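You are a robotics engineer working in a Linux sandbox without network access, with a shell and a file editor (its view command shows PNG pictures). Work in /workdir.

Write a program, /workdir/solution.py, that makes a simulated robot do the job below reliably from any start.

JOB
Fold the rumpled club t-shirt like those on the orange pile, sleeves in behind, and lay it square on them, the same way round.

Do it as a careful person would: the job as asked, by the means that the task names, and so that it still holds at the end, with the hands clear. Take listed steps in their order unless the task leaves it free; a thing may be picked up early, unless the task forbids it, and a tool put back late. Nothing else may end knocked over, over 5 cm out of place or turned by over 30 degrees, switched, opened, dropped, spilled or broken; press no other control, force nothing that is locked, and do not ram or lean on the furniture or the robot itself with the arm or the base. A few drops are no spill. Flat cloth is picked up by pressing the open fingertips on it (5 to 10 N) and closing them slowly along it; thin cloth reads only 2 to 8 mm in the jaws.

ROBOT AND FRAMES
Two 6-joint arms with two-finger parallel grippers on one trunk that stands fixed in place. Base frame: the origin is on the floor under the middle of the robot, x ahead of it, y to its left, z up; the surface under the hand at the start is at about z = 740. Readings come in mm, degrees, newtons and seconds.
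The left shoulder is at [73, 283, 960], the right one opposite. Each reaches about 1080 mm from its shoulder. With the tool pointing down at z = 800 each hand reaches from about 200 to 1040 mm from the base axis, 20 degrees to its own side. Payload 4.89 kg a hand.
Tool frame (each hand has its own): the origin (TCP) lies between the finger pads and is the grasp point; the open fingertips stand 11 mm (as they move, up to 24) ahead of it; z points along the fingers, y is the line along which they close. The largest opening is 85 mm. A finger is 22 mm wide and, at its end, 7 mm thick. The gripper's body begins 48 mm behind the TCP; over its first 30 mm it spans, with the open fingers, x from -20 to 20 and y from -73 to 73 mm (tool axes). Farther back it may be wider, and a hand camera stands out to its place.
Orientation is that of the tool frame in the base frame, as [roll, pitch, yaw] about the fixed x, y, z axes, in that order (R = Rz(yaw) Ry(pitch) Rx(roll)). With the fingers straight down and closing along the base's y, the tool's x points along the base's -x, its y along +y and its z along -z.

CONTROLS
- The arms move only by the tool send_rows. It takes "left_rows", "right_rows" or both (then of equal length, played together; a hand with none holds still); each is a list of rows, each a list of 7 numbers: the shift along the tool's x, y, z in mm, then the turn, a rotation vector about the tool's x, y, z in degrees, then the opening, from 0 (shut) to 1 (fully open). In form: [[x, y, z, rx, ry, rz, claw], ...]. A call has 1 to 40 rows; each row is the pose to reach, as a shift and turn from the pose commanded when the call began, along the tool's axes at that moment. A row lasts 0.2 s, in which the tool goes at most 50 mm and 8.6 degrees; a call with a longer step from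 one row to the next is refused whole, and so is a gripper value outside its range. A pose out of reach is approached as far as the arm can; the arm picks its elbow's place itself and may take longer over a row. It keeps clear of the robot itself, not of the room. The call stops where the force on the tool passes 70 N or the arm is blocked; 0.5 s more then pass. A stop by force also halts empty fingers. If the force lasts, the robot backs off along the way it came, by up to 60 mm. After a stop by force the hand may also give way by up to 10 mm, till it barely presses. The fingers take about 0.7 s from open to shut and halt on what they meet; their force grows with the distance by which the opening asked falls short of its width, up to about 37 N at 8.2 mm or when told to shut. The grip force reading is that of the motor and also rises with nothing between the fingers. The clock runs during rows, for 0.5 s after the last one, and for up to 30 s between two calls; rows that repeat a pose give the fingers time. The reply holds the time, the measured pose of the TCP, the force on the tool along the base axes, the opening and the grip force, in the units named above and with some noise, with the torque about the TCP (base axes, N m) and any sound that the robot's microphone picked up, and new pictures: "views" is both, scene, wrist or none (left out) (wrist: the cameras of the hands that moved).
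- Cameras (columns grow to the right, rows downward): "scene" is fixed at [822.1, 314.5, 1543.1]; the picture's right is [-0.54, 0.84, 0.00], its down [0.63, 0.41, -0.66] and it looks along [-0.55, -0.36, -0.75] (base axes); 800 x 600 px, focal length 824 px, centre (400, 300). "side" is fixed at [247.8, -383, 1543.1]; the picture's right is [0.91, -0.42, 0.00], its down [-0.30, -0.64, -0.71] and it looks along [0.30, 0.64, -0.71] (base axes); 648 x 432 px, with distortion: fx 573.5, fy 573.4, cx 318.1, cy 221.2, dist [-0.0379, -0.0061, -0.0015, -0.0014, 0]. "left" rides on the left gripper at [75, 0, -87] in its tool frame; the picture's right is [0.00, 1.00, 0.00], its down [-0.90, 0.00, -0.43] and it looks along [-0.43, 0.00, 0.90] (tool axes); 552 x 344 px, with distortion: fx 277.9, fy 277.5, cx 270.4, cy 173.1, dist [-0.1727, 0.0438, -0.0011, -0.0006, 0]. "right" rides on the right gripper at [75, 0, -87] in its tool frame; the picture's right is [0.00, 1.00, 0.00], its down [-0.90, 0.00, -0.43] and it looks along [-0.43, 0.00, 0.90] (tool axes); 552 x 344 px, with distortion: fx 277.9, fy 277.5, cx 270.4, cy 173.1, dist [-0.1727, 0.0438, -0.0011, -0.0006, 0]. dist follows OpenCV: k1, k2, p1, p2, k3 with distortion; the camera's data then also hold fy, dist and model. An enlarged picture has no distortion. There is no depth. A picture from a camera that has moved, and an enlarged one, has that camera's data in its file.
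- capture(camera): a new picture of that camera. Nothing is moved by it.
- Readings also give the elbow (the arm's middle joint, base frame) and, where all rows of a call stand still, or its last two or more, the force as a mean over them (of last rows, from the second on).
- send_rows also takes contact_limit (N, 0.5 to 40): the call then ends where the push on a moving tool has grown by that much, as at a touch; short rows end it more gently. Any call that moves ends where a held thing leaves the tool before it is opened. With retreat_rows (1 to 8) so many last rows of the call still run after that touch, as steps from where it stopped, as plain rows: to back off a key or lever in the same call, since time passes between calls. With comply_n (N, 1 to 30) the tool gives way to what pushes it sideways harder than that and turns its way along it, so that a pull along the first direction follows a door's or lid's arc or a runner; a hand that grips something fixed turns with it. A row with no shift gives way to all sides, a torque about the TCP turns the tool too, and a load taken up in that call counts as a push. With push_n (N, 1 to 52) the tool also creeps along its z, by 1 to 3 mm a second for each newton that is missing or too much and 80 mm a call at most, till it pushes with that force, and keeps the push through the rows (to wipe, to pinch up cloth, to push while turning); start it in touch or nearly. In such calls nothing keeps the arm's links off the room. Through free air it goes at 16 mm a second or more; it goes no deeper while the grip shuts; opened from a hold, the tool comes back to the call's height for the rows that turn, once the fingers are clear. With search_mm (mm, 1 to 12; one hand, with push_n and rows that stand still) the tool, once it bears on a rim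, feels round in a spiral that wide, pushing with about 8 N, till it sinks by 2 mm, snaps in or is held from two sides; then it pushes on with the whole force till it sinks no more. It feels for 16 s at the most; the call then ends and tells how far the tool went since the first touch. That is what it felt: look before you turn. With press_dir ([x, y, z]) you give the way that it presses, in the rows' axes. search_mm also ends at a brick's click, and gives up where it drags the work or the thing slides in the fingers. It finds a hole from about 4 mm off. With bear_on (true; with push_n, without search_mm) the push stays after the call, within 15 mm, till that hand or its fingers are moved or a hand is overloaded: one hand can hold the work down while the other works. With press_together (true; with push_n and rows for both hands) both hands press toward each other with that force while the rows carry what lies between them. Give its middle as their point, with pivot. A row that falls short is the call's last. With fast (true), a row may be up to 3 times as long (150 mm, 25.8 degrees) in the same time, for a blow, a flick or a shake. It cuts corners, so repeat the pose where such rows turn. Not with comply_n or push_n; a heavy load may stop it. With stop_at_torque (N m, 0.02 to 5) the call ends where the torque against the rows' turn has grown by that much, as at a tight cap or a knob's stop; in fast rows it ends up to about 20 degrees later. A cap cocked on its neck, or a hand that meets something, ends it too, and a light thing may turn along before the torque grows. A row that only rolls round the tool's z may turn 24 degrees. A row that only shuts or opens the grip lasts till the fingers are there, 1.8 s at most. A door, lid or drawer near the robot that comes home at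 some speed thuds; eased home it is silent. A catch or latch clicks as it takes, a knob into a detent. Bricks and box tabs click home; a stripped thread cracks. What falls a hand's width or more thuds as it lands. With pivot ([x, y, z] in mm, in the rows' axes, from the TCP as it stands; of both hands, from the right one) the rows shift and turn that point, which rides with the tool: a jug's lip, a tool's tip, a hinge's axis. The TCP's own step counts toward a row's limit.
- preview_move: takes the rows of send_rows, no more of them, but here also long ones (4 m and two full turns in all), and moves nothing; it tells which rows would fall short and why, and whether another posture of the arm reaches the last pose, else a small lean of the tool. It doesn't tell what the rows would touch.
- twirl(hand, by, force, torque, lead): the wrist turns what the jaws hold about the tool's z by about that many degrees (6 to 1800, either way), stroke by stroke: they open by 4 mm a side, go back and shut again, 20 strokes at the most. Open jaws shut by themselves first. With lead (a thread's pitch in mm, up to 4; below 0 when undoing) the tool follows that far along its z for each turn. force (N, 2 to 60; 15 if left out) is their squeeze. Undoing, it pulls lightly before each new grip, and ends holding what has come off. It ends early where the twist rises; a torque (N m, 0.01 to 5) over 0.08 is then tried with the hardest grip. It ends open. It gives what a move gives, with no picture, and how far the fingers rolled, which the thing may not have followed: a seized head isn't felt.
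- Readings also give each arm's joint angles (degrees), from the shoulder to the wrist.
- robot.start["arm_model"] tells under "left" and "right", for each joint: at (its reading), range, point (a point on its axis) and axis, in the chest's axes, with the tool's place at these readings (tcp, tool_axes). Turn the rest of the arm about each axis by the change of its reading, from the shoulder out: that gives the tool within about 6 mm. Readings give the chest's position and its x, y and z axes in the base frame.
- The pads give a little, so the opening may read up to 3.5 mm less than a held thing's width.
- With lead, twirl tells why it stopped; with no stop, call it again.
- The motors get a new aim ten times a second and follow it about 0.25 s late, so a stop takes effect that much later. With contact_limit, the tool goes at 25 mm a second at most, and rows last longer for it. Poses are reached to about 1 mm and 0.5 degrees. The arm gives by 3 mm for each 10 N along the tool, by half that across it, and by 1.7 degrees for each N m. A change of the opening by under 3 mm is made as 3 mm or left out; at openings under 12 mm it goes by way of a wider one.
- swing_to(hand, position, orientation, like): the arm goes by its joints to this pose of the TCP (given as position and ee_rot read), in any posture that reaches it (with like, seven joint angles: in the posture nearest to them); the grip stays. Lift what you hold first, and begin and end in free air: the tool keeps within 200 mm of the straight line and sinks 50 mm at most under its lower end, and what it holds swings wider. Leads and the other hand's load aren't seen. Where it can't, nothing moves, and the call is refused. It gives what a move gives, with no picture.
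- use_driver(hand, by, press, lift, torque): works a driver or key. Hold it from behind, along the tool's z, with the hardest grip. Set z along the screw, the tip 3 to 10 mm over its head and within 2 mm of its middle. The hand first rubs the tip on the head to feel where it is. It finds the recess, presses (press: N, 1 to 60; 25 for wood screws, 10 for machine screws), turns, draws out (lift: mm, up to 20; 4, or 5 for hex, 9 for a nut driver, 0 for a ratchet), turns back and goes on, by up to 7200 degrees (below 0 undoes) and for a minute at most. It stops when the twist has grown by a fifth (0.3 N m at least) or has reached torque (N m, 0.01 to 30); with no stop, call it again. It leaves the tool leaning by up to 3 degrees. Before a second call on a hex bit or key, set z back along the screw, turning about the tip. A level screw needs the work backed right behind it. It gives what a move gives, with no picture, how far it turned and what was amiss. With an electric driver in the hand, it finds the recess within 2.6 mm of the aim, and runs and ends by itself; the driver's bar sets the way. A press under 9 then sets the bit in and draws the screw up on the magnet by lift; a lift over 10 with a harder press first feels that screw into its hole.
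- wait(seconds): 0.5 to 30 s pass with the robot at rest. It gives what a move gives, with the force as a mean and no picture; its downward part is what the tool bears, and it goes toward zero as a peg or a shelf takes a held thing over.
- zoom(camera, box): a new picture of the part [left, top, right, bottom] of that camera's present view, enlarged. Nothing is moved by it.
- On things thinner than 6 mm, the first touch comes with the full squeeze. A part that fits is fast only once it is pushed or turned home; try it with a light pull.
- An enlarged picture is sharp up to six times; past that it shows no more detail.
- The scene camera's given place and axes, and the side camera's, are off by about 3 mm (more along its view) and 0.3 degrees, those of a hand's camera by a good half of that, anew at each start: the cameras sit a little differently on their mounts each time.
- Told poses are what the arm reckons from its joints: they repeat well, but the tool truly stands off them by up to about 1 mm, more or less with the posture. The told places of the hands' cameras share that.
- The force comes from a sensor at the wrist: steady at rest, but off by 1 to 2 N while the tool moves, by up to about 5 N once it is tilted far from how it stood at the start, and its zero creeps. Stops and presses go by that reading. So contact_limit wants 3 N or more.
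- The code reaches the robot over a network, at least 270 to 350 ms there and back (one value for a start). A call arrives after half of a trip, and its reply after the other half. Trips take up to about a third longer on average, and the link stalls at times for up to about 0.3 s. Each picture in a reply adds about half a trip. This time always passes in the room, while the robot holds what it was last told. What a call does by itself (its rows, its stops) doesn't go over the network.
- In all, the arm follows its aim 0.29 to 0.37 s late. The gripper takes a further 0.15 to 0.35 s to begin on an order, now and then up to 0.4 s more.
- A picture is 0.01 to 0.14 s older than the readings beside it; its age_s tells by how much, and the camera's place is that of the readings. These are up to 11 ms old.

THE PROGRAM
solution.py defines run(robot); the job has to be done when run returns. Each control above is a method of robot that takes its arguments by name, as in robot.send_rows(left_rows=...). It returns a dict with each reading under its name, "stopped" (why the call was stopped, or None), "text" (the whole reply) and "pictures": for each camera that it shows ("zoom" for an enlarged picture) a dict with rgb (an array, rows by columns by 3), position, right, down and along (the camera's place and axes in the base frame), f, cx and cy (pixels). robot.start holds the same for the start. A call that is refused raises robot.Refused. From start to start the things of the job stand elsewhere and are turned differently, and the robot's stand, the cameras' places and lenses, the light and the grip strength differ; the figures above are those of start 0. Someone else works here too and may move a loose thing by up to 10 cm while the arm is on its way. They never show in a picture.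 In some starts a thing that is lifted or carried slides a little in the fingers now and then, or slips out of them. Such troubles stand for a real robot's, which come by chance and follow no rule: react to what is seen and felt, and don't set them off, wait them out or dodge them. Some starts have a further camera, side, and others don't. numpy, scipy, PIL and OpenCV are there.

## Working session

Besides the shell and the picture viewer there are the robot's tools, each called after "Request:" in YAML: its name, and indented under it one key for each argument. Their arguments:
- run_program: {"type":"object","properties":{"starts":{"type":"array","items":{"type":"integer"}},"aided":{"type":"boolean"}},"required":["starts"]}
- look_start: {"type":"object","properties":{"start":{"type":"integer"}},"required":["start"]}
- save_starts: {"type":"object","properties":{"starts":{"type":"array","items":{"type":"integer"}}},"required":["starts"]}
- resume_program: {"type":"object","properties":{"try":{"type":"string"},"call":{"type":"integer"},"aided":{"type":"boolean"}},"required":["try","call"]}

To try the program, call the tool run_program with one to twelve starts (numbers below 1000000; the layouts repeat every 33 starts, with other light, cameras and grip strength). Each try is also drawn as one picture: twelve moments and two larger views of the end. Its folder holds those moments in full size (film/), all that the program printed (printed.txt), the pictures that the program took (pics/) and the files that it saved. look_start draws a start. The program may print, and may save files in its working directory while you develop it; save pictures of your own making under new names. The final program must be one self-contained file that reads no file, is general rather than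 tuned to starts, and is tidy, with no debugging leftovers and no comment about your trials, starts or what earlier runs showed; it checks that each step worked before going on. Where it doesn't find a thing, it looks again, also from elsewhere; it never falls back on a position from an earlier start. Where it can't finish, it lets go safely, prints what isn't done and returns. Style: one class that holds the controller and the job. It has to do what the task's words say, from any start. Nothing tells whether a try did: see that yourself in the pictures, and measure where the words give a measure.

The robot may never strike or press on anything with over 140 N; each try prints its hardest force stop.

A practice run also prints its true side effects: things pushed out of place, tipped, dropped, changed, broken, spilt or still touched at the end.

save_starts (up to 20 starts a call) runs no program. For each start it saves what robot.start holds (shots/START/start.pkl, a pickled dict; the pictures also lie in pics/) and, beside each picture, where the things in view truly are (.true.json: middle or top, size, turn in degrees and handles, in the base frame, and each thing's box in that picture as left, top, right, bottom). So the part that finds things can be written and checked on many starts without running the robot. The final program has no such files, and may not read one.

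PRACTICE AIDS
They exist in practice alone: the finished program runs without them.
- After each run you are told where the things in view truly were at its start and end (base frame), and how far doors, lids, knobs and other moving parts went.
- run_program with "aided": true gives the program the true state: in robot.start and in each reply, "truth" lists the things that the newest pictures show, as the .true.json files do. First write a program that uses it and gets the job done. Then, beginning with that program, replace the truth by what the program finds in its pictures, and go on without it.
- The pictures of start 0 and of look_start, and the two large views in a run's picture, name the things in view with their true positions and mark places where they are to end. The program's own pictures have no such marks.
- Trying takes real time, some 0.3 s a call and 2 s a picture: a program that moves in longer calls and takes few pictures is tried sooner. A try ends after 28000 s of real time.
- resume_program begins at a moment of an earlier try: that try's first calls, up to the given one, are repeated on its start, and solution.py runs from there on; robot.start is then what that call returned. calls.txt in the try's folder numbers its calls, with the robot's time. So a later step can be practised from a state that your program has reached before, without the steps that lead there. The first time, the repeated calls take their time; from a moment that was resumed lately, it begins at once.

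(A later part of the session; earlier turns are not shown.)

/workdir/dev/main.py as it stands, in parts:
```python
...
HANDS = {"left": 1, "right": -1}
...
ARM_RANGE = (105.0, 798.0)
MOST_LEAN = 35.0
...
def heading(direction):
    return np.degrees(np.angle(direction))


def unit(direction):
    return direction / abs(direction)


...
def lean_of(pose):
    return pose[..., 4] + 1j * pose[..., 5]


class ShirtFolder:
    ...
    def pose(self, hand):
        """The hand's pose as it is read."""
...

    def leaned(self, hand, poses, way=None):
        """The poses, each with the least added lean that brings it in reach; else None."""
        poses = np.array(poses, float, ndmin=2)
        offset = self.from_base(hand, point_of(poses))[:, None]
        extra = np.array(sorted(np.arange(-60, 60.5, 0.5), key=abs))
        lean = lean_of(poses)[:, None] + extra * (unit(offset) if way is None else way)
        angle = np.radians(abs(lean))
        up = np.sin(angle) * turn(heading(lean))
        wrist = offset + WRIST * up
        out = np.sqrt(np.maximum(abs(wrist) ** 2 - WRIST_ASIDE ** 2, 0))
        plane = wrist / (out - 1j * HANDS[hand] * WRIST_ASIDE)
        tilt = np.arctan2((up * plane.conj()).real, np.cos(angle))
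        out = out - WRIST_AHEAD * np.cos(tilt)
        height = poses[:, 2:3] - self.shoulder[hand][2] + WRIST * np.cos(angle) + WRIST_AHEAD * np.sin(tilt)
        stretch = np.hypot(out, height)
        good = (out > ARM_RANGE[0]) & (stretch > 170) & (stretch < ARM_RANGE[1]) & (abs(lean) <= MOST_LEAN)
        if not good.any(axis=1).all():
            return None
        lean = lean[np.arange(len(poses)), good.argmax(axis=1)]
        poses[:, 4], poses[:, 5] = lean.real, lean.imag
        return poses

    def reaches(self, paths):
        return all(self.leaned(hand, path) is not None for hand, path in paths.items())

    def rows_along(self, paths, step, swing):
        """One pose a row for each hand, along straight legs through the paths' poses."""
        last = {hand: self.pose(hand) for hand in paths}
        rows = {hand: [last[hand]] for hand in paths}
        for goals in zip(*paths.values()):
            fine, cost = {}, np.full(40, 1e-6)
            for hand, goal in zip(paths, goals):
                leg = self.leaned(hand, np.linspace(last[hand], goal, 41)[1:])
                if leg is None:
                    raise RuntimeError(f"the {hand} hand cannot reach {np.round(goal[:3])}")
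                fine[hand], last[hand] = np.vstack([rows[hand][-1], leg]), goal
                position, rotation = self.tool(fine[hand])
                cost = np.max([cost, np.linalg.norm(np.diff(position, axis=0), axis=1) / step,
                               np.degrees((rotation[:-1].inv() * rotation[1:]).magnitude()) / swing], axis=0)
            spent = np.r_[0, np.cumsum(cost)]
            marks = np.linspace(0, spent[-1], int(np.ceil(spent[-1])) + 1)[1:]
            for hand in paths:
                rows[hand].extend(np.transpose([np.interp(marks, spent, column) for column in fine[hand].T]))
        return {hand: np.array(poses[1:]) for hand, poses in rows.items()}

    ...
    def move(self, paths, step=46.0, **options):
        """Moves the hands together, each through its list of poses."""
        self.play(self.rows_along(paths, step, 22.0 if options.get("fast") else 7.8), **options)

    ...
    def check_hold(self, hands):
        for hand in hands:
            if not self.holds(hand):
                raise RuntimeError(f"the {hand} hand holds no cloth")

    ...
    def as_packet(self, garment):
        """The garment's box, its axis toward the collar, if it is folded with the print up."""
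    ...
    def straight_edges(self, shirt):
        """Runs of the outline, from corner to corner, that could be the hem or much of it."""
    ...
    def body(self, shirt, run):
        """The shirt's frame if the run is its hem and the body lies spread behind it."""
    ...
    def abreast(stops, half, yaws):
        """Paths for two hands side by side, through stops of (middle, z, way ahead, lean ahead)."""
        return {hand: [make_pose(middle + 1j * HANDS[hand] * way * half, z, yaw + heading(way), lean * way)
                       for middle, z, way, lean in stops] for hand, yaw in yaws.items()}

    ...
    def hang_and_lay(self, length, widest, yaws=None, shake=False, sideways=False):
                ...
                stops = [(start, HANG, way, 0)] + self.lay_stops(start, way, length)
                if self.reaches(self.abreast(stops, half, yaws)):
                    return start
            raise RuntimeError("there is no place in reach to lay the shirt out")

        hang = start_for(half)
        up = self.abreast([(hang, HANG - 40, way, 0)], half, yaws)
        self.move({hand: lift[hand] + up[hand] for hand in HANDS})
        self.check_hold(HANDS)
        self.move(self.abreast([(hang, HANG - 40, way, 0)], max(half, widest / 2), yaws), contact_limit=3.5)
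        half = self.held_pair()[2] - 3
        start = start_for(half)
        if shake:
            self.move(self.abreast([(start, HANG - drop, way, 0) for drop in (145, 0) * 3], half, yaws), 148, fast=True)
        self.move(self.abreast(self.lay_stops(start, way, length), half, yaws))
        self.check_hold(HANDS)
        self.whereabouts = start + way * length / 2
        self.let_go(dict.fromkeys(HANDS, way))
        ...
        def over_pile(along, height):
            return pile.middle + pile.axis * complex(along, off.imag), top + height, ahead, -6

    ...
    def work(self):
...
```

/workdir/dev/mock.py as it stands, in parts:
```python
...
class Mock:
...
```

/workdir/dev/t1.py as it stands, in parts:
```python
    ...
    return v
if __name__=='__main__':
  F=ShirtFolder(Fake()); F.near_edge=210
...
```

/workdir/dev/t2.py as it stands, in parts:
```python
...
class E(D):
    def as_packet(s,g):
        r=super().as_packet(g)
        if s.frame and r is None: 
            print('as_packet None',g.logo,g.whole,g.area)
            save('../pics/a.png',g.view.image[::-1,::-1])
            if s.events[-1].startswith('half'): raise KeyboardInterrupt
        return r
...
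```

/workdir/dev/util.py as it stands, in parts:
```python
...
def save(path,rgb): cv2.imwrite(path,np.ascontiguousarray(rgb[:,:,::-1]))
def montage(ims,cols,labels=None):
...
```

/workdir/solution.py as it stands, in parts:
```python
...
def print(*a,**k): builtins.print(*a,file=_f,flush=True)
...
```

```bash
cd /workdir/dev; python3 - <<'EOF'
s=open('main.py').read()
s=s.replace('''    def leaned(self, hand, poses, way=None):
        """The poses, each with the least added lean that brings it in reach; else None."""''','''    def leaned(self, hand, poses, way=None, slack=0.0):
        """The poses, each with the least added lean that brings it in reach; else None."""''')
s=s.replace('''        extra = np.array(sorted(np.arange(-60, 60.5, 0.5), key=abs))
        lean = lean_of(poses)[:, None] + extra * (unit(offset) if way is None else way)
''','''        extra = np.array(sorted(np.arange(-90, 90.5, 0.5), key=abs))
        lean = lean_of(poses)[:, None] + extra * (unit(offset) if way is None else way)
        lean *= MOST_LEAN / np.maximum(abs(lean), MOST_LEAN)
''')
s=s.replace('''        good = (out > ARM_RANGE[0]) & (stretch > 170) & (stretch < ARM_RANGE[1]) & (abs(lean) <= MOST_LEAN)
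        if not good.any(axis=1).all():
            return None
        lean = lean[np.arange(len(poses)), good.argmax(axis=1)]
''','''        miss = np.max([ARM_RANGE[0] - out, 170 - stretch, stretch - ARM_RANGE[1]], axis=0).clip(0)
        if miss.min(axis=1).max() > slack:
            return None
        lean = lean[np.arange(len(poses)), miss.argmin(axis=1)]
''')
s=s.replace("leg = self.leaned(hand, np.linspace(last[hand], goal, 41)[1:])","leg = self.leaned(hand, np.linspace(last[hand], goal, 41)[1:], slack=10)")
open('main.py','w').write(s)
EOF
(python3 mock.py 15 > m1.txt 2>&1 &  python3 mock.py 18 0 > m2.txt 2>&1; wait); cat m1.txt m2.txt
```

```text
Traceback (most recent call last):
  File "/workdir/dev/main.py", line 799, in stack
    self.move(self.abreast([(middle + 60 * way, surface + 90, way, -6), (middle + 140 * way, surface + 210, way, -6),
    ~~~~~~~~~^^^^^^^^^^^^^^^^^^^^^^^^^^^^^^^^^^^^^^^^^^^^^^^^^^^^^^^^^^^^^^^^^^^^^^^^^^^^^^^^^^^^^^^^^^^^^^^^^^^^^^^^
  File "/workdir/dev/main.py", line 176, in move
    self.play(self.rows_along(paths, step, 22.0 if options.get("fast") else 7.8), **options)
              ~~~~~~~~~~~~~~~^^^^^^^^^^^^^^^^^^^^^^^^^^^^^^^^^^^^^^^^^^^^^^^^^^^
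  File "/workdir/dev/main.py", line 140, in rows_along
    raise RuntimeError(f"the {hand} hand cannot reach {np.round(goal[:3])}")
RuntimeError: the right hand cannot reach [ 825.  244. 1055.]
15 near 458 460 side 897 896 top 781 place (493+375j) t 241 awake 103 zooms 100 lean 35 ['toss 893', 'hem 920', 'drag 68', 'flap rl', 'flap l', 'flap l', 'half 777', 'TROUBLE the right hand cannot reach [ 825.  244. 1055.]', 'TROUBLE the right hand cannot reach [ 825.  244. 1055.]']
Traceback (most recent call last):
  File "/workdir/dev/main.py", line 799, in stack
    self.move(self.abreast([(middle + 60 * way, surface + 90, way, -6), (middle + 140 * way, surface + 210, way, -6),
    ~~~~~~~~~^^^^^^^^^^^^^^^^^^^^^^^^^^^^^^^^^^^^^^^^^^^^^^^^^^^^^^^^^^^^^^^^^^^^^^^^^^^^^^^^^^^^^^^^^^^^^^^^^^^^^^^^
  File "/workdir/dev/main.py", line 176, in move
    self.play(self.rows_along(paths, step, 22.0 if options.get("fast") else 7.8), **options)
              ~~~~~~~~~~~~~~~^^^^^^^^^^^^^^^^^^^^^^^^^^^^^^^^^^^^^^^^^^^^^^^^^^^
  File "/workdir/dev/main.py", line 140, in rows_along
    raise RuntimeError(f"the {hand} hand cannot reach {np.round(goal[:3])}")
RuntimeError: the right hand cannot reach [ 788.  290. 1055.]
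18 near 359 360 side 998 996 top 781 place (394+413j) t 217 awake 93 zooms 89 lean 35 ['toss 824', 'hem 881', 'flap rl', 'flap l', 'flap l', 'half 740', 'TROUBLE the right hand cannot reach [ 788.  290. 1054.]', 'TROUBLE the right hand cannot reach [ 788.  290. 1055.]']
The shirt lies folded on the pile.
0 near 226 210 side 656 656 top 780 place (300+144j) t 187 awake 85 zooms 74 lean 30 ['toss 730', 'hem 787', 'flap rl', 'flap rl', 'half 666', 'stack']
```

```bash
cd /workdir/dev; python3 - <<'EOF'
s=open('main.py').read()
old=s[s.index("        self.move(self.abreast([(middle + 60 * way, surface + 90"):s.index("        self.check_hold(HANDS)\n        self.move(self.abreast([over_pile(hang / 2 + 3")]
new='''        for forward in range(140, -160, -20):
            peel = [(middle + 0.4 * forward * way, surface + 90, way, -6), (middle + forward * way, surface + 210, way, -6),
                    (middle + forward * way, top + hang + 30, way, -6)]
            if self.reaches(self.abreast(peel, half, yaws)):
                break
        self.move(self.abreast(peel + 3 * [over_pile(hang / 2 + 18, hang + 30)], half, yaws), 35)
'''
s=s.replace(old,new)
open('main.py','w').write(s)
EOF
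cat > devtail.py <<'EOF'


class Dev(ShirtFolder):
    def __init__(self, robot):
        super().__init__(robot)
        self.logf = open("log.txt", "w")
        self.n = 0
        self.truth = {}
        self.events = []
        outer = self

        class Wrap:
            Refused = robot.Refused
            start = robot.start

            def send_rows(s, **k):
                outer.calls += 1
                return robot.send_rows(**k)

            def zoom(s, **k):
                outer.calls += 1
                r = robot.zoom(**k)
                tr = r.get("truth")
                if tr:
                    things = tr["things"] if isinstance(tr, dict) else tr
                    outer.truth = things
                return r
        self.calls = 0
        self.robot = Wrap()

    def log(self, *a):
        print(f"[{self.calls} {self.reading['t']:.0f}]", *a, file=self.logf, flush=True)

    def ev(self, *a):
        self.events.append(" ".join(map(str, a)))
        self.log("EVENT", *a)

    def play(self, rows, **options):
        try:
            super().play(rows, **options)
        finally:
            r = self.reading
            self.log("  play", len(next(iter(rows.values()))), options or "", r.get("stopped") or "",
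                     *[f"| {h[0]} {np.round(self.pose(h)[:6]).astype(int).tolist()} w{r[h + '_width']:.1f} g{r[h + '_gripper_force']:.0f} F{np.round(r[h + '_force']).astype(int).tolist()}" for h in rows])

    def keep(self, view, tag):
        import pickle
        self.n += 1
        cv2.imwrite(f"v{self.n:02d}_{tag}.png", view.image[..., ::-1])
        pickle.dump(dict(corner=view.corner, eye=view.eye, seen=np.packbits(view.seen), shape=view.seen.shape, truth=self.truth,
                         pile=self.pile, frame=self.frame, near=self.near_edge, top=self.pile_top), open(f"v{self.n:02d}_{tag}.pkl", "wb"))

    def chart(self, hand, middle, z, region=None, half=520):
        self.last_view = super().chart(hand, middle, z, region, half)
        return self.last_view

    def brief(self):
        return [{k: v for k, v in t.items() if k not in ("box", "corners", "size", "tilt")} for t in self.truth]

    def see_pile(self, hand, middle):
        box = super().see_pile(hand, middle)
        self.log("pile", box and (np.round(box.middle, 1), round(heading(box.axis), 1), round(box.length), round(box.width), round(box.sticks_out), np.round(box.logo)), round(self.pile_top, 1),
                 [(t["centre"], t.get("yaw")) for t in self.truth if t["name"].startswith("folded")])
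        return box

    def measure_pile(self, middle):
        ok = super().measure_pile(middle)
        self.keep(self.last_view, "pile")
        return ok

    def look(self):
        shirt = super().look()
        self.keep(self.last_view, "shirt")
        self.log("LOOK", self.n, shirt and (shirt.area, shirt.whole, shirt.logo), [t for t in self.brief() if not t["name"].startswith("folded")])
        if shirt:
            bodies = [b for b in (self.body(shirt, run) for run in self.straight_edges(shirt)) if b]
            b = min(bodies, key=lambda b: b.flaw, default=None)
            self.log("  body", b and (round(b.flaw, 2), round(b.length), round(heading(b.axis))), "packet", self.as_packet(shirt))
        return shirt

    def check_stack(self):
        r = super().check_stack()
        self.keep(self.last_view, "end")
        self.log("END", r, self.brief())
        return True

    def recover(self, trouble):
        self.ev("TROUBLE", trouble)
        super().recover(trouble)

    def advance(self):
        if len(self.events) >= MOST_EVENTS or sum(e.startswith("TROUBLE") for e in self.events) > 2:
            self.look()
            raise KeyboardInterrupt
        return super().advance()


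def traced(name):
    def method(self, *a, **k):
        self.ev(name, *([k] if k else []))
        return getattr(ShirtFolder, name)(self, *a, **k)
    setattr(Dev, name, method)


for _name in ("toss", "spread_by_hem", "drag", "fold_flap", "fold_in_half", "stack"):
    traced(_name)
MOST_EVENTS = 10


def run(robot):
    d = Dev(robot)
    try:
        d.work()
    except KeyboardInterrupt:
        pass
    finally:
        print(d.events, d.near_edge, d.side_edge)
EOF
cat > build.sh <<'EOF'
#!/bin/bash
cat main.py devtail.py $1 > ../solution.py
EOF
chmod +x build.sh; ./build.sh
cat > t3.py <<'EOF'
import sys,os
ks=list(map(int,sys.argv[1:])); sys.argv=['x']
from mock import *
import importlib.util
spec=importlib.util.spec_from_file_location('sol','/workdir/solution.py'); sol=importlib.util.module_from_spec(spec); spec.loader.exec_module(sol)
for k in ks:
    m=Mock(k); os.makedirs('/tmp/t3',exist_ok=True); os.chdir('/tmp/t3')
    sol.MOST_EVENTS=2; sol.run(m); os.chdir('/workdir/dev')
EOF
(python3 mock.py 15 18 > m1.txt 2>&1 &  python3 t3.py 0 > m2.txt 2>&1; wait); cat m1.txt m2.txt; head -c 3000 /tmp/t3/log.txt
```

```text
The shirt lies folded on the pile.
15 near 458 460 side 897 896 top 781 place (493+375j) t 240 awake 107 zooms 96 lean 35 ['toss 893', 'hem 920', 'drag 68', 'flap rl', 'flap l', 'flap l', 'half 777', 'stack']
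The shirt lies folded on the pile.
18 near 359 360 side 998 996 top 781 place (394+413j) t 216 awake 98 zooms 85 lean 35 ['toss 824', 'hem 881', 'flap rl', 'flap l', 'flap l', 'half 740', 'stack']
['toss', 'toss'] 226.4148792674785 656.4006351585876
[1 1]   play 1   | l [529, 328, 1080, 0, 0, 0] w0.0 g30 F[0, 0, 0] | r [538, -159, 1036, 0, 0, 0] w0.0 g30 F[0, 0, 0]
[2 3]   play 6   | l [500, 260, 1275, 0, 14, 0] w85.0 g30 F[0, 0, 0] | r [500, -260, 1275, 0, 14, 0] w85.0 g30 F[0, 0, 0]
[5 7]   play 7   | r [320, -277, 1130, 0, 14, 0] w85.0 g30 F[0, 0, 0] | l [440, 420, 1050, 0, 0, 0] w85.0 g30 F[0, 0, 0]
[9 10]   play 4   | r [460, -277, 1130, 0, 14, 0] w85.0 g30 F[0, 0, 0] | l [440, 420, 1050, 0, 0, 0] w85.0 g30 F[0, 0, 0]
[17 10] pile (np.complex128(429.9-277j), np.float64(22.0), 248, 222, 0, np.complex128(374-300j)) 780.4 []
[18 17]   play 8   | l [500, 164, 1275, 0, 14, 0] w85.0 g30 F[0, 0, 0] | r [440, -420, 1050, 0, 0, 0] w85.0 g30 F[0, 0, 0]
[20 19]   play 4   | l [536, 42, 1265, 0, 13, 1] w85.0 g30 F[0, 0, 0] | r [460, -288, 1130, 0, 14, 0] w85.0 g30 F[0, 0, 0]
[25 19] pile (np.complex128(429.9-277j), np.float64(22.0), 248, 222, 0, np.complex128(374-299j)) 780.4 []
[28 19] LOOK 2 (np.int64(25261), True, None) []
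[28 19]   body None packet None
[28 19] EVENT toss
[29 26]   play 12   | l [446, 86, 897, -81, -1, 8] w52.0 g30 F[0, 0, 0] | r [472, -85, 897, 83, -1, -8] w52.0 g30 F[0, 0, 0]
[30 29]   play 6   | l [446, 86, 737, -81, -1, 8] w52.0 g30 F[0, 0, 0] | r [472, -85, 737, 83, -1, -8] w52.0 g30 F[0, 0, 0]
[31 32]   play 10 {'push_n': 6}  | l [420, 82, 737, -81, -1, 8] w2.0 g30 F[0, 0, 0] | r [498, -88, 737, 83, -1, -8] w2.0 g30 F[0, 0, 0]
[32 35]   play 14   | l [300, 237, 1280, -90, 0, 0] w2.0 g30 F[0, 0, 0] | r [300, 51, 1280, 90, 0, 0] w2.0 g30 F[0, 0, 0]
[33 37]   play 5 {'contact_limit': 3.5} touch | l [300, 249, 1280, -90, 0, 0] w2.0 g30 F[0, 0, 0] | r [300, 39, 1280, 90, 0, 0] w2.0 g30 F[0, 0, 0]
[34 39]   play 6 {'fast': True}  | l [300, 246, 1320, -90, 0, 0] w2.0 g30 F[0, 0, 0] | r [300, 42, 1320, 90, 0, 0] w2.0 g30 F[0, 0, 0]
[35 44]   play 19   | l [710, 246, 752, -90, 10, 0] w2.0 g30 F[0, 0, 0] | r [710, 42, 752, 90, 10, 0] w2.0 g30 F[0, 0, 0]
[36 45]   play 4   | l [710, 246, 755, -90, 10, 0] w32.0 g30 F[0, 0, 0] | r [710, 42, 755, 90, 10, 0] w32.0 g30 F[0, 0, 0]
[37 47]   play 5   | l [745, 246, 900, -90, 0, 0] w32.0 g30 F[0, 0, 0] | r [745, 42, 900, 90, 0, 0] w32.0 g30 F[0, 0, 0]
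[38 51]   play 12   | l [535, 144, 1265, 0, 14, 0] w85.0 g30 F[0, 0, 0] | r [460, -277, 1130, 0, 14, 0] w85.0 g30 F[0, 0, 0]
[43 51] pile (np.complex128(430.1-277j), np.float64(22.0), 248, 221, 0, np.complex128(374-299j)) 780.4 []
[45 55]   play 3   | l [537, 44, 1265, 0, 13, 0] w85.0 g30 F[0, 0, 0] | r [460, -286, 1130, 0, 14, 0] w85.0 g30 F[0, 0, 0]
[48 55] LOOK 3 (np.int64(25313), True, None) []
[48 55]   body None packet None
[48 55] EVENT toss
[49 62]   play 21   | l [446, 86, 897, -81, -1, 8] w52.0 g30 F[0, 0, 0] | r [583, -54, 897, 157, 7, -3] w52.0 g30 F[0, 0, 0]
[50 64]   play 6   | l [446, 86, 737, -81, -1, 8] w52.0 g30 F[0, 0, 0] | r [583, -54, 737, 157, 7, -3] w52.0 g30 F[0, 0, 0]
[51 67]   play 10 {'push_n': 6}  | l [420, 82, 737, -81, -1, 8] w2.0 g30 F[0, 0, 0] | r [593, -30, 737
```

Request:
run_program:
  starts: [0,1,2,3,4,5,6,8,9,15,16,18]
  aided: true

```text
start 0: the program ran to its end; ended at 252 s after 153 calls; force stops 0; side effects: none; picture: runs/009_start0/film.png
truly, at the start (base frame, mm): orange t-shirt middle [500.0, -5.0, 770.0], its own corners (two of the hem, then the upper outer ends) [[428.0, 30.0, 742.0], [484.0, -31.0, 745.0], [472.0, -87.0, 741.0], [463.0, 93.0, 741.0]], the middle of its top edge [592.0, -48.0, 749.0], 17% lying open; folded orange t-shirt middle [430.0, -277.0, 771.0], turned -68.0 degrees; folded orange t-shirt middle [438.0, -266.0, 750.0], turned -71.0 degrees
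truly, at the end (base frame, mm): orange t-shirt middle [438.0, -282.0, 792.0], its own corners (two of the hem, then the upper outer ends) [[542.0, -183.0, 783.0], [572.0, -269.0, 785.0], [438.0, -347.0, 791.0], [478.0, -247.0, 793.0]], the middle of its top edge [542.0, -250.0, 789.0], 30% lying open; folded orange t-shirt middle [430.0, -277.0, 771.0], turned -68.0 degrees; folded orange t-shirt middle [438.0, -266.0, 750.0], turned -71.0 degrees
The shirt lies folded on the pile.
['toss', 'spread_by_hem', 'spread_by_hem', 'fold_flap', 'fold_flap', 'fold_in_half', 'stack'] 222.46545854849137 652.9679749014101

start 1: the program ran to its end; ended at 214 s after 131 calls; force stops 0; side effects: none; picture: runs/009_start1/film.png
truly, at the start (base frame, mm): orange t-shirt middle [534.0, 68.0, 770.0], its own corners (two of the hem, then the upper outer ends) [[454.0, 78.0, 742.0], [526.0, 38.0, 745.0], [533.0, -19.0, 741.0], [467.0, 149.0, 741.0]], the middle of its top edge [635.0, 57.0, 749.0], 18% lying open; folded orange t-shirt middle [477.0, -376.0, 771.0], turned -89.0 degrees; folded orange t-shirt middle [486.0, -372.0, 750.0], turned -91.0 degrees
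truly, at the end (base frame, mm): orange t-shirt middle [478.0, -380.0, 796.0], its own corners (two of the hem, then the upper outer ends) [[589.0, -350.0, 785.0], [556.0, -423.0, 803.0], [532.0, -368.0, 786.0], [496.0, -364.0, 794.0]], the middle of its top edge [597.0, -382.0, 783.0], 28% lying open; folded orange t-shirt middle [477.0, -376.0, 771.0], turned -89.0 degrees; folded orange t-shirt middle [486.0, -372.0, 750.0], turned -91.0 degrees
The shirt lies folded on the pile.
['toss', 'spread_by_hem', 'fold_flap', 'fold_flap', 'fold_in_half', 'stack'] 211.49947683486596 648.9969754916079

start 2: the program ran to its end; ended at 221 s after 150 calls; force stops 0; side effects: none; picture: runs/009_start2/film.png
truly, at the start (base frame, mm): orange t-shirt middle [665.0, 166.0, 770.0], its own corners (two of the hem, then the upper outer ends) [[584.0, 167.0, 742.0], [661.0, 135.0, 745.0], [674.0, 80.0, 741.0], [589.0, 239.0, 741.0]], the middle of its top edge [766.0, 166.0, 749.0], 18% lying open; folded orange t-shirt middle [682.0, -155.0, 771.0], turned -85.0 degrees; folded orange t-shirt middle [694.0, -147.0, 750.0], turned -87.0 degrees
truly, at the end (base frame, mm): orange t-shirt middle [639.0, 225.0, 747.0], its own corners (two of the hem, then the upper outer ends) [[882.0, 290.0, 751.0], [881.0, 173.0, 749.0], [568.0, 205.0, 754.0], [531.0, 215.0, 751.0]], the middle of its top edge [422.0, 219.0, 742.0], 56% lying open; folded orange t-shirt middle [682.0, -155.0, 771.0], turned -85.0 degrees; folded orange t-shirt middle [694.0, -147.0, 750.0], turned -87.0 degrees
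['toss', 'spread_by_hem', 'fold_flap', 'TROUBLE the right hand fell short', 'fold_flap', 'fold_flap', 'fold_in_half', 'TROUBLE the left hand holds no cloth', 'fold_in_half', 'TROUBLE the left hand holds no cloth'] 360.5757659908634 800.5010650074539

start 3: the program ran to its end; ended at 209 s after 131 calls; force stops 0; side effects: none; picture: runs/009_start3/film.png
truly, at the start (base frame, mm): orange t-shirt middle [486.0, -82.0, 770.0], its own corners (two of the hem, then the upper outer ends) [[408.0, -63.0, 742.0], [476.0, -111.0, 745.0], [477.0, -167.0, 741.0], [428.0, 6.0, 741.0]], the middle of its top edge [586.0, -103.0, 749.0], 17% lying open; folded orange t-shirt middle [437.0, -427.0, 771.0], turned -98.0 degrees; folded orange t-shirt middle [447.0, -431.0, 750.0], turned -101.0 degrees
truly, at the end (base frame, mm): orange t-shirt middle [439.0, -428.0, 793.0], its own corners (two of the hem, then the upper outer ends) [[562.0, -424.0, 782.0], [548.0, -478.0, 790.0], [484.0, -416.0, 797.0], [486.0, -440.0, 792.0]], the middle of its top edge [553.0, -456.0, 788.0], 28% lying open; folded orange t-shirt middle [437.0, -427.0, 771.0], turned -98.0 degrees; folded orange t-shirt middle [447.0, -431.0, 750.0], turned -101.0 degrees
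The shirt lies folded on the pile.
['toss', 'spread_by_hem', 'fold_flap', 'fold_flap', 'fold_in_half', 'stack'] 208.88114445181134 545.6070125089351

start 4: the program ran to its end; ended at 221 s after 136 calls; force stops 0; side effects: none; picture: runs/009_start4/film.png
truly, at the start (base frame, mm): orange t-shirt middle [645.0, 58.0, 770.0], its own corners (two of the hem, then the upper outer ends) [[579.0, 104.0, 742.0], [624.0, 35.0, 745.0], [604.0, -18.0, 741.0], [623.0, 161.0, 741.0]], the middle of its top edge [729.0, 1.0, 749.0], 18% lying open; folded orange t-shirt middle [527.0, -395.0, 771.0], turned -82.0 degrees; folded orange t-shirt middle [539.0, -384.0, 750.0], turned -85.0 degrees
truly, at the end (base frame, mm): orange t-shirt middle [533.0, -395.0, 793.0], its own corners (two of the hem, then the upper outer ends) [[658.0, -323.0, 789.0], [659.0, -456.0, 774.0], [605.0, -395.0, 793.0], [556.0, -402.0, 792.0]], the middle of its top edge [636.0, -359.0, 791.0], 30% lying open; folded orange t-shirt middle [527.0, -395.0, 771.0], turned -82.0 degrees; folded orange t-shirt middle [539.0, -384.0, 750.0], turned -85.0 degrees
The shirt lies folded on the pile.
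['toss', 'spread_by_hem', 'fold_flap', 'fold_flap', 'fold_in_half', 'stack'] 311.5193271755147 649.5133452541271

start 5: the program ran to its end; ended at 214 s after 133 calls; force stops 0; side effects: none; picture: runs/009_start5/film.png
truly, at the start (base frame, mm): orange t-shirt middle [471.0, -42.0, 770.0], its own corners (two of the hem, then the upper outer ends) [[394.0, -23.0, 742.0], [460.0, -71.0, 745.0], [460.0, -128.0, 741.0], [415.0, 46.0, 741.0]], the middle of its top edge [570.0, -66.0, 749.0], 18% lying open; folded orange t-shirt middle [442.0, -366.0, 771.0], turned -94.0 degrees; folded orange t-shirt middle [451.0, -367.0, 750.0], turned -97.0 degrees
truly, at the end (base frame, mm): orange t-shirt middle [459.0, -368.0, 790.0], its own corners (two of the hem, then the upper outer ends) [[588.0, -310.0, 775.0], [570.0, -473.0, 762.0], [544.0, -443.0, 789.0], [442.0, -340.0, 793.0]], the middle of its top edge [568.0, -358.0, 787.0], 32% lying open; folded orange t-shirt middle [442.0, -366.0, 771.0], turned -94.0 degrees; folded orange t-shirt middle [451.0, -367.0, 750.0], turned -97.0 degrees
The shirt lies folded on the pile.
['toss', 'spread_by_hem', 'fold_flap', 'fold_flap', 'fold_in_half', 'stack'] 210.84862333391885 596.977476018627

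start 6: the program ran to its end; ended at 215 s after 133 calls; force stops 0; side effects: none; picture: runs/009_start6/film.png
truly, at the start (base frame, mm): orange t-shirt middle [510.0, 107.0, 770.0], its own corners (two of the hem, then the upper outer ends) [[430.0, 115.0, 742.0], [503.0, 76.0, 745.0], [511.0, 20.0, 741.0], [441.0, 186.0, 741.0]], the middle of its top edge [611.0, 98.0, 749.0], 17% lying open; folded orange t-shirt middle [550.0, -370.0, 771.0], turned -80.0 degrees; folded orange t-shirt middle [561.0, -358.0, 750.0], turned -83.0 degrees
truly, at the end (base frame, mm): orange t-shirt middle [552.0, -368.0, 794.0], its own corners (two of the hem, then the upper outer ends) [[670.0, -318.0, 780.0], [667.0, -391.0, 792.0], [608.0, -343.0, 802.0], [570.0, -367.0, 786.0]], the middle of its top edge [663.0, -337.0, 792.0], 28% lying open; folded orange t-shirt middle [550.0, -370.0, 771.0], turned -80.0 degrees; folded orange t-shirt middle [561.0, -358.0, 750.0], turned -83.0 degrees
The shirt lies folded on the pile.
['toss', 'spread_by_hem', 'fold_flap', 'fold_flap', 'fold_in_half', 'stack'] 207.55937147421082 643.5033215746924

start 8: the program ran to its end; ended at 247 s after 148 calls; force stops 0; side effects: none; picture: runs/009_start8/film.png
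truly, at the start (base frame, mm): orange t-shirt middle [607.0, -55.0, 770.0], its own corners (two of the hem, then the upper outer ends) [[532.0, -27.0, 742.0], [593.0, -82.0, 745.0], [587.0, -139.0, 741.0], [561.0, 40.0, 741.0]], the middle of its top edge [703.0, -89.0, 749.0], 18% lying open; folded orange t-shirt middle [530.0, -318.0, 771.0], turned -100.0 degrees; folded orange t-shirt middle [540.0, -322.0, 750.0], turned -102.0 degrees
truly, at the end (base frame, mm): orange t-shirt middle [540.0, -318.0, 793.0], its own corners (two of the hem, then the upper outer ends) [[669.0, -308.0, 780.0], [655.0, -369.0, 785.0], [583.0, -301.0, 796.0], [552.0, -307.0, 793.0]], the middle of its top edge [653.0, -344.0, 790.0], 29% lying open; folded orange t-shirt middle [530.0, -318.0, 771.0], turned -100.0 degrees; folded orange t-shirt middle [540.0, -322.0, 750.0], turned -102.0 degrees
The shirt lies folded on the pile.
['toss', 'spread_by_hem', 'fold_flap', 'fold_flap', 'fold_in_half', 'TROUBLE the left hand holds no cloth', 'fold_in_half', 'stack'] 260.368317395285 596.9937043762781

start 9: the program ran to its end; ended at 221 s after 133 calls; force stops 0; side effects: none; picture: runs/009_start9/film.png
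truly, at the start (base frame, mm): orange t-shirt middle [523.0, 169.0, 770.0], its own corners (two of the hem, then the upper outer ends) [[445.0, 186.0, 742.0], [513.0, 139.0, 745.0], [515.0, 83.0, 741.0], [464.0, 255.0, 741.0]], the middle of its top edge [623.0, 148.0, 749.0], 18% lying open; folded orange t-shirt middle [559.0, -252.0, 771.0], turned -58.0 degrees; folded orange t-shirt middle [565.0, -244.0, 750.0], turned -61.0 degrees
truly, at the end (base frame, mm): orange t-shirt middle [561.0, -242.0, 791.0], its own corners (two of the hem, then the upper outer ends) [[648.0, -134.0, 779.0], [690.0, -211.0, 785.0], [610.0, -241.0, 787.0], [588.0, -217.0, 786.0]], the middle of its top edge [654.0, -181.0, 791.0], 32% lying open; folded orange t-shirt middle [559.0, -253.0, 771.0], turned -58.0 degrees; folded orange t-shirt middle [565.0, -244.0, 750.0], turned -61.0 degrees
The shirt lies folded on the pile.
['toss', 'spread_by_hem', 'fold_flap', 'fold_flap', 'fold_in_half', 'stack'] 207.52412419798713 746.1205949539519

start 15: the program ran to its end; ended at 267 s after 170 calls; force stops 2, the hardest at 70 N; side effects: none; picture: runs/009_start15/film.png
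truly, at the start (base frame, mm): orange t-shirt middle [771.0, 313.0, 770.0], its own corners (two of the hem, then the upper outer ends) [[691.0, 304.0, 742.0], [771.0, 283.0, 745.0], [791.0, 230.0, 741.0], [686.0, 376.0, 741.0]], the middle of its top edge [872.0, 327.0, 749.0], 18% lying open; folded orange t-shirt middle [696.0, -17.0, 771.0], turned -66.0 degrees; folded orange t-shirt middle [704.0, -8.0, 750.0], turned -68.0 degrees
truly, at the end (base frame, mm): orange t-shirt middle [704.0, 319.0, 744.0], its own corners (two of the hem, then the upper outer ends) [[953.0, 498.0, 748.0], [961.0, 158.0, 750.0], [588.0, 80.0, 748.0], [577.0, 563.0, 749.0]], the middle of its top edge [482.0, 307.0, 742.0], 96% lying open; folded orange t-shirt middle [696.0, 17.0, 771.0], turned -68.0 degrees; folded orange t-shirt middle [706.0, 22.0, 750.0], turned -70.0 degrees
['toss', 'toss', 'toss', 'spread_by_hem', 'fold_flap', 'TROUBLE stopped in row 6 (right hand): the force on the tool passed its limit at 70 N (the readings are from after the stop); the commanded pose is now the measured one', 'fold_flap', 'TROUBLE the right hand fell short', 'fold_flap', 'TROUBLE stopped in row 6 (right hand): the force on the tool passed its limit at 70 N (the readings are from after the stop); the commanded pose is now the measured one'] 460.6409545978685 892.4863993421761

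start 16: the program ran to its end; ended at 214 s after 132 calls; force stops 0; side effects: none; picture: runs/009_start16/film.png
truly, at the start (base frame, mm): orange t-shirt middle [542.0, -8.0, 770.0], its own corners (two of the hem, then the upper outer ends) [[471.0, 32.0, 742.0], [523.0, -33.0, 745.0], [508.0, -87.0, 741.0], [510.0, 93.0, 741.0]], the middle of its top edge [631.0, -56.0, 749.0], 17% lying open; folded orange t-shirt middle [361.0, -287.0, 771.0], turned -90.0 degrees; folded orange t-shirt middle [370.0, -284.0, 750.0], turned -93.0 degrees
truly, at the end (base frame, mm): orange t-shirt middle [364.0, -293.0, 792.0], its own corners (two of the hem, then the upper outer ends) [[488.0, -260.0, 793.0], [489.0, -358.0, 786.0], [354.0, -317.0, 787.0], [372.0, -274.0, 792.0]], the middle of its top edge [480.0, -304.0, 788.0], 31% lying open; folded orange t-shirt middle [361.0, -287.0, 771.0], turned -90.0 degrees; folded orange t-shirt middle [370.0, -284.0, 750.0], turned -93.0 degrees
The shirt lies folded on the pile.
['toss', 'spread_by_hem', 'fold_flap', 'fold_flap', 'fold_in_half', 'stack'] 210.3924921151272 649.5568782334639

start 18: the program ran to its end; ended at 241 s after 153 calls; force stops 0; side effects: none; picture: runs/009_start18/film.png
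truly, at the start (base frame, mm): orange t-shirt middle [640.0, 340.0, 770.0], its own corners (two of the hem, then the upper outer ends) [[566.0, 371.0, 742.0], [625.0, 312.0, 745.0], [616.0, 257.0, 741.0], [598.0, 436.0, 741.0]], the middle of its top edge [735.0, 301.0, 749.0], 18% lying open; folded orange t-shirt middle [704.0, 29.0, 771.0], turned -66.0 degrees; folded orange t-shirt middle [711.0, 37.0, 750.0], turned -68.0 degrees
truly, at the end (base frame, mm): orange t-shirt middle [700.0, 21.0, 791.0], its own corners (two of the hem, then the upper outer ends) [[797.0, 180.0, 777.0], [857.0, -14.0, 774.0], [755.0, 4.0, 791.0], [681.0, 49.0, 792.0]], the middle of its top edge [796.0, 83.0, 789.0], 34% lying open; folded orange t-shirt middle [704.0, 29.0, 771.0], turned -66.0 degrees; folded orange t-shirt middle [711.0, 37.0, 750.0], turned -68.0 degrees
The shirt lies folded on the pile.
['toss', 'spread_by_hem', 'fold_flap', 'fold_flap', 'fold_flap', 'fold_in_half', 'stack'] 362.95975504934574 994.4931030351489
```

```bash
cd /workdir/dev; cat > vs.py <<'EOF'
import sys
from util import *
import __main__
from types import SimpleNamespace
# vs.py run starts tagfilter cols size crop [idx...]
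def load(f):
    d=pickle.load(open(f.replace('.png','.pkl'),'rb')); d['image']=cv2.imread(f)[:,:,::-1]; return d
def crop(d,c,half):
    im=d['image']; o=c-d['corner']; M=np.float32([[0,-1,0],[-1,0,0]])
    # output pixel (u,v): x=c.x+half-v ; y=c.y+half-u ; source (col=y-corner.y,row=x-corner.x)
    M=np.float32([[-1,0,o.imag+half],[0,-1,o.real+half]])
    return cv2.warpAffine(np.ascontiguousarray(im),M,(2*half,2*half),flags=cv2.WARP_INVERSE_MAP|cv2.INTER_LINEAR)
if __name__=='__main__':
    a=sys.argv; ims=[];lab=[]
    for k in a[2].split(','):
        fs=sorted(f for f in glob.glob(f'../runs/{a[1]}_start{k}/v*.png') if any(t in f[-12:] for t in a[3].split(',')))
        if len(a)>7: fs=[fs[int(i)] for i in a[7].split(',') if -len(fs)<=int(i)<len(fs)]
        for f in fs:
            d=load(f); c=d['corner']+d['shape'][0]/2*(1+1j)
            im=crop(d,c,int(a[6])); S=int(a[5])
            ims.append(cv2.resize(im,(S,S),interpolation=cv2.INTER_AREA if S<im.shape[0] else cv2.INTER_CUBIC)); lab.append(k+' '+os.path.basename(f)[:-4])
    save('../pics/a.png',montage(ims,int(a[4]),lab))
EOF
python3 vs.py 009 0,1,3,4,5,6,8,9,16,18 end 4 400 180
```

```text
(no output)
```

View /workdir/pics/a.png

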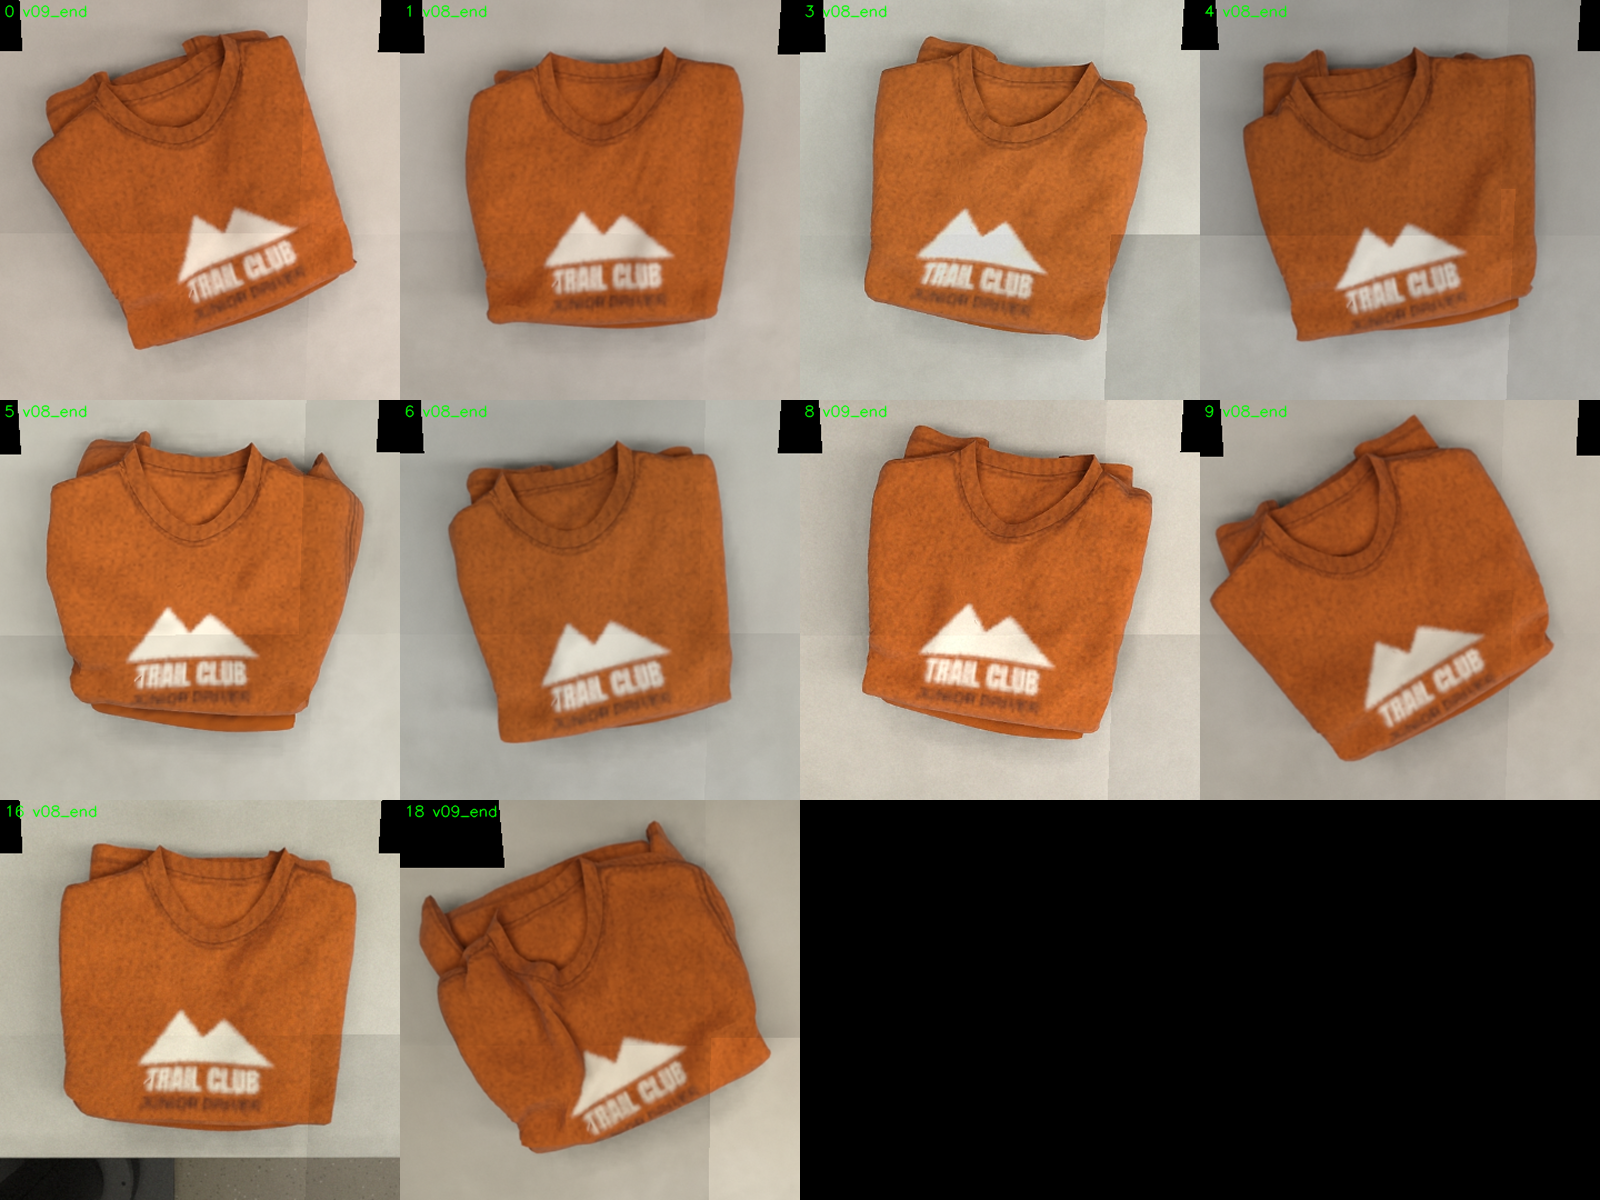

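View /workdir/runs/009_start1/film.png

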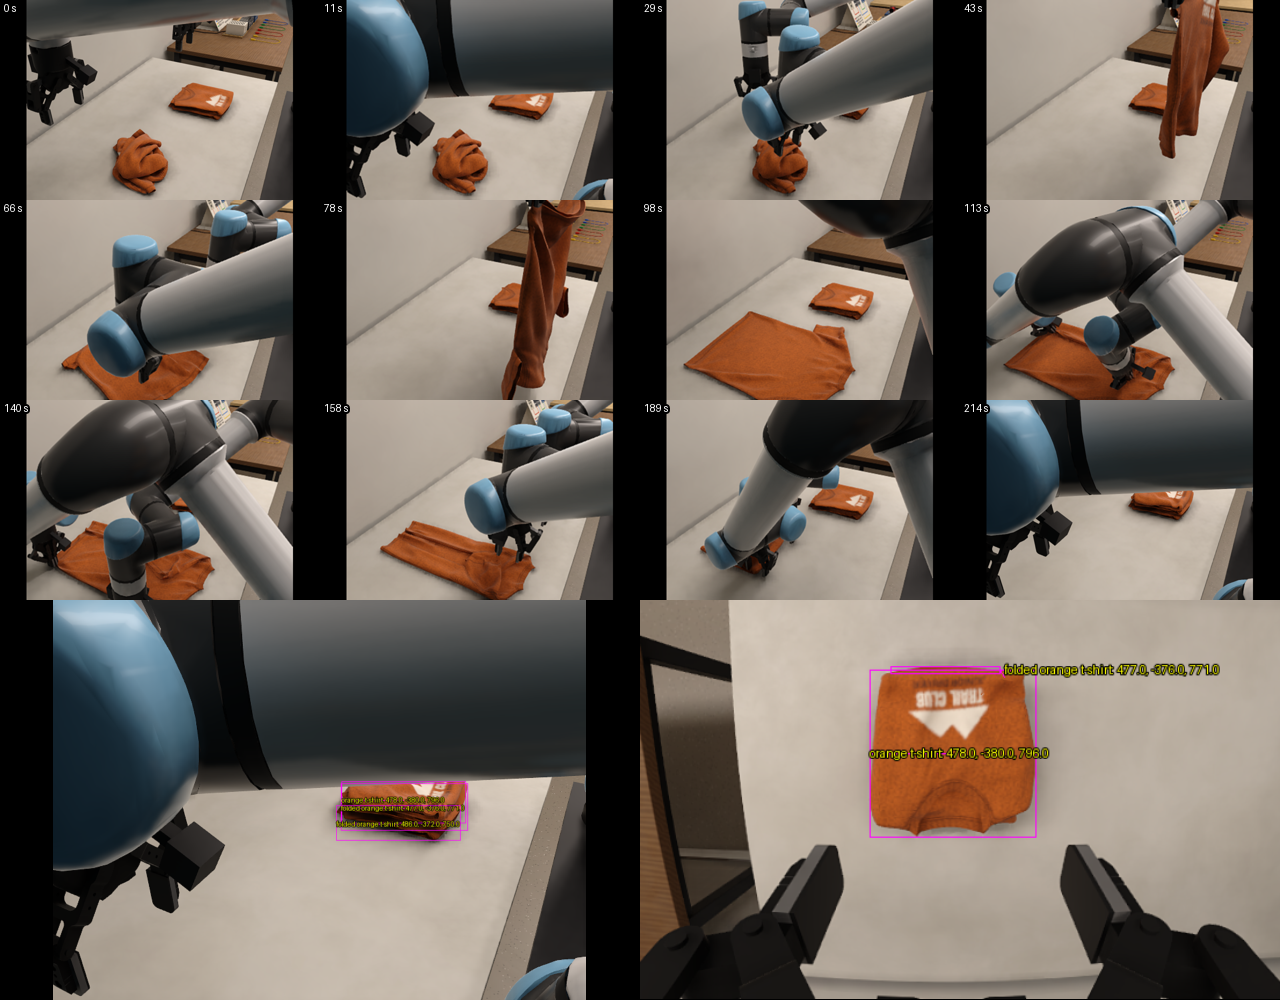

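```bash
cd /workdir/dev; python3 vs.py 009 0,1,3,4,5,6 shirt 5 340 310 -5,-4,-3,-2,-1; cp ../pics/a.png ../pics/b.png;  python3 vs.py 009 8,9,16,18,2 shirt 6 300 310 1,2,3,4,5,6
```

```text
(no output)
```

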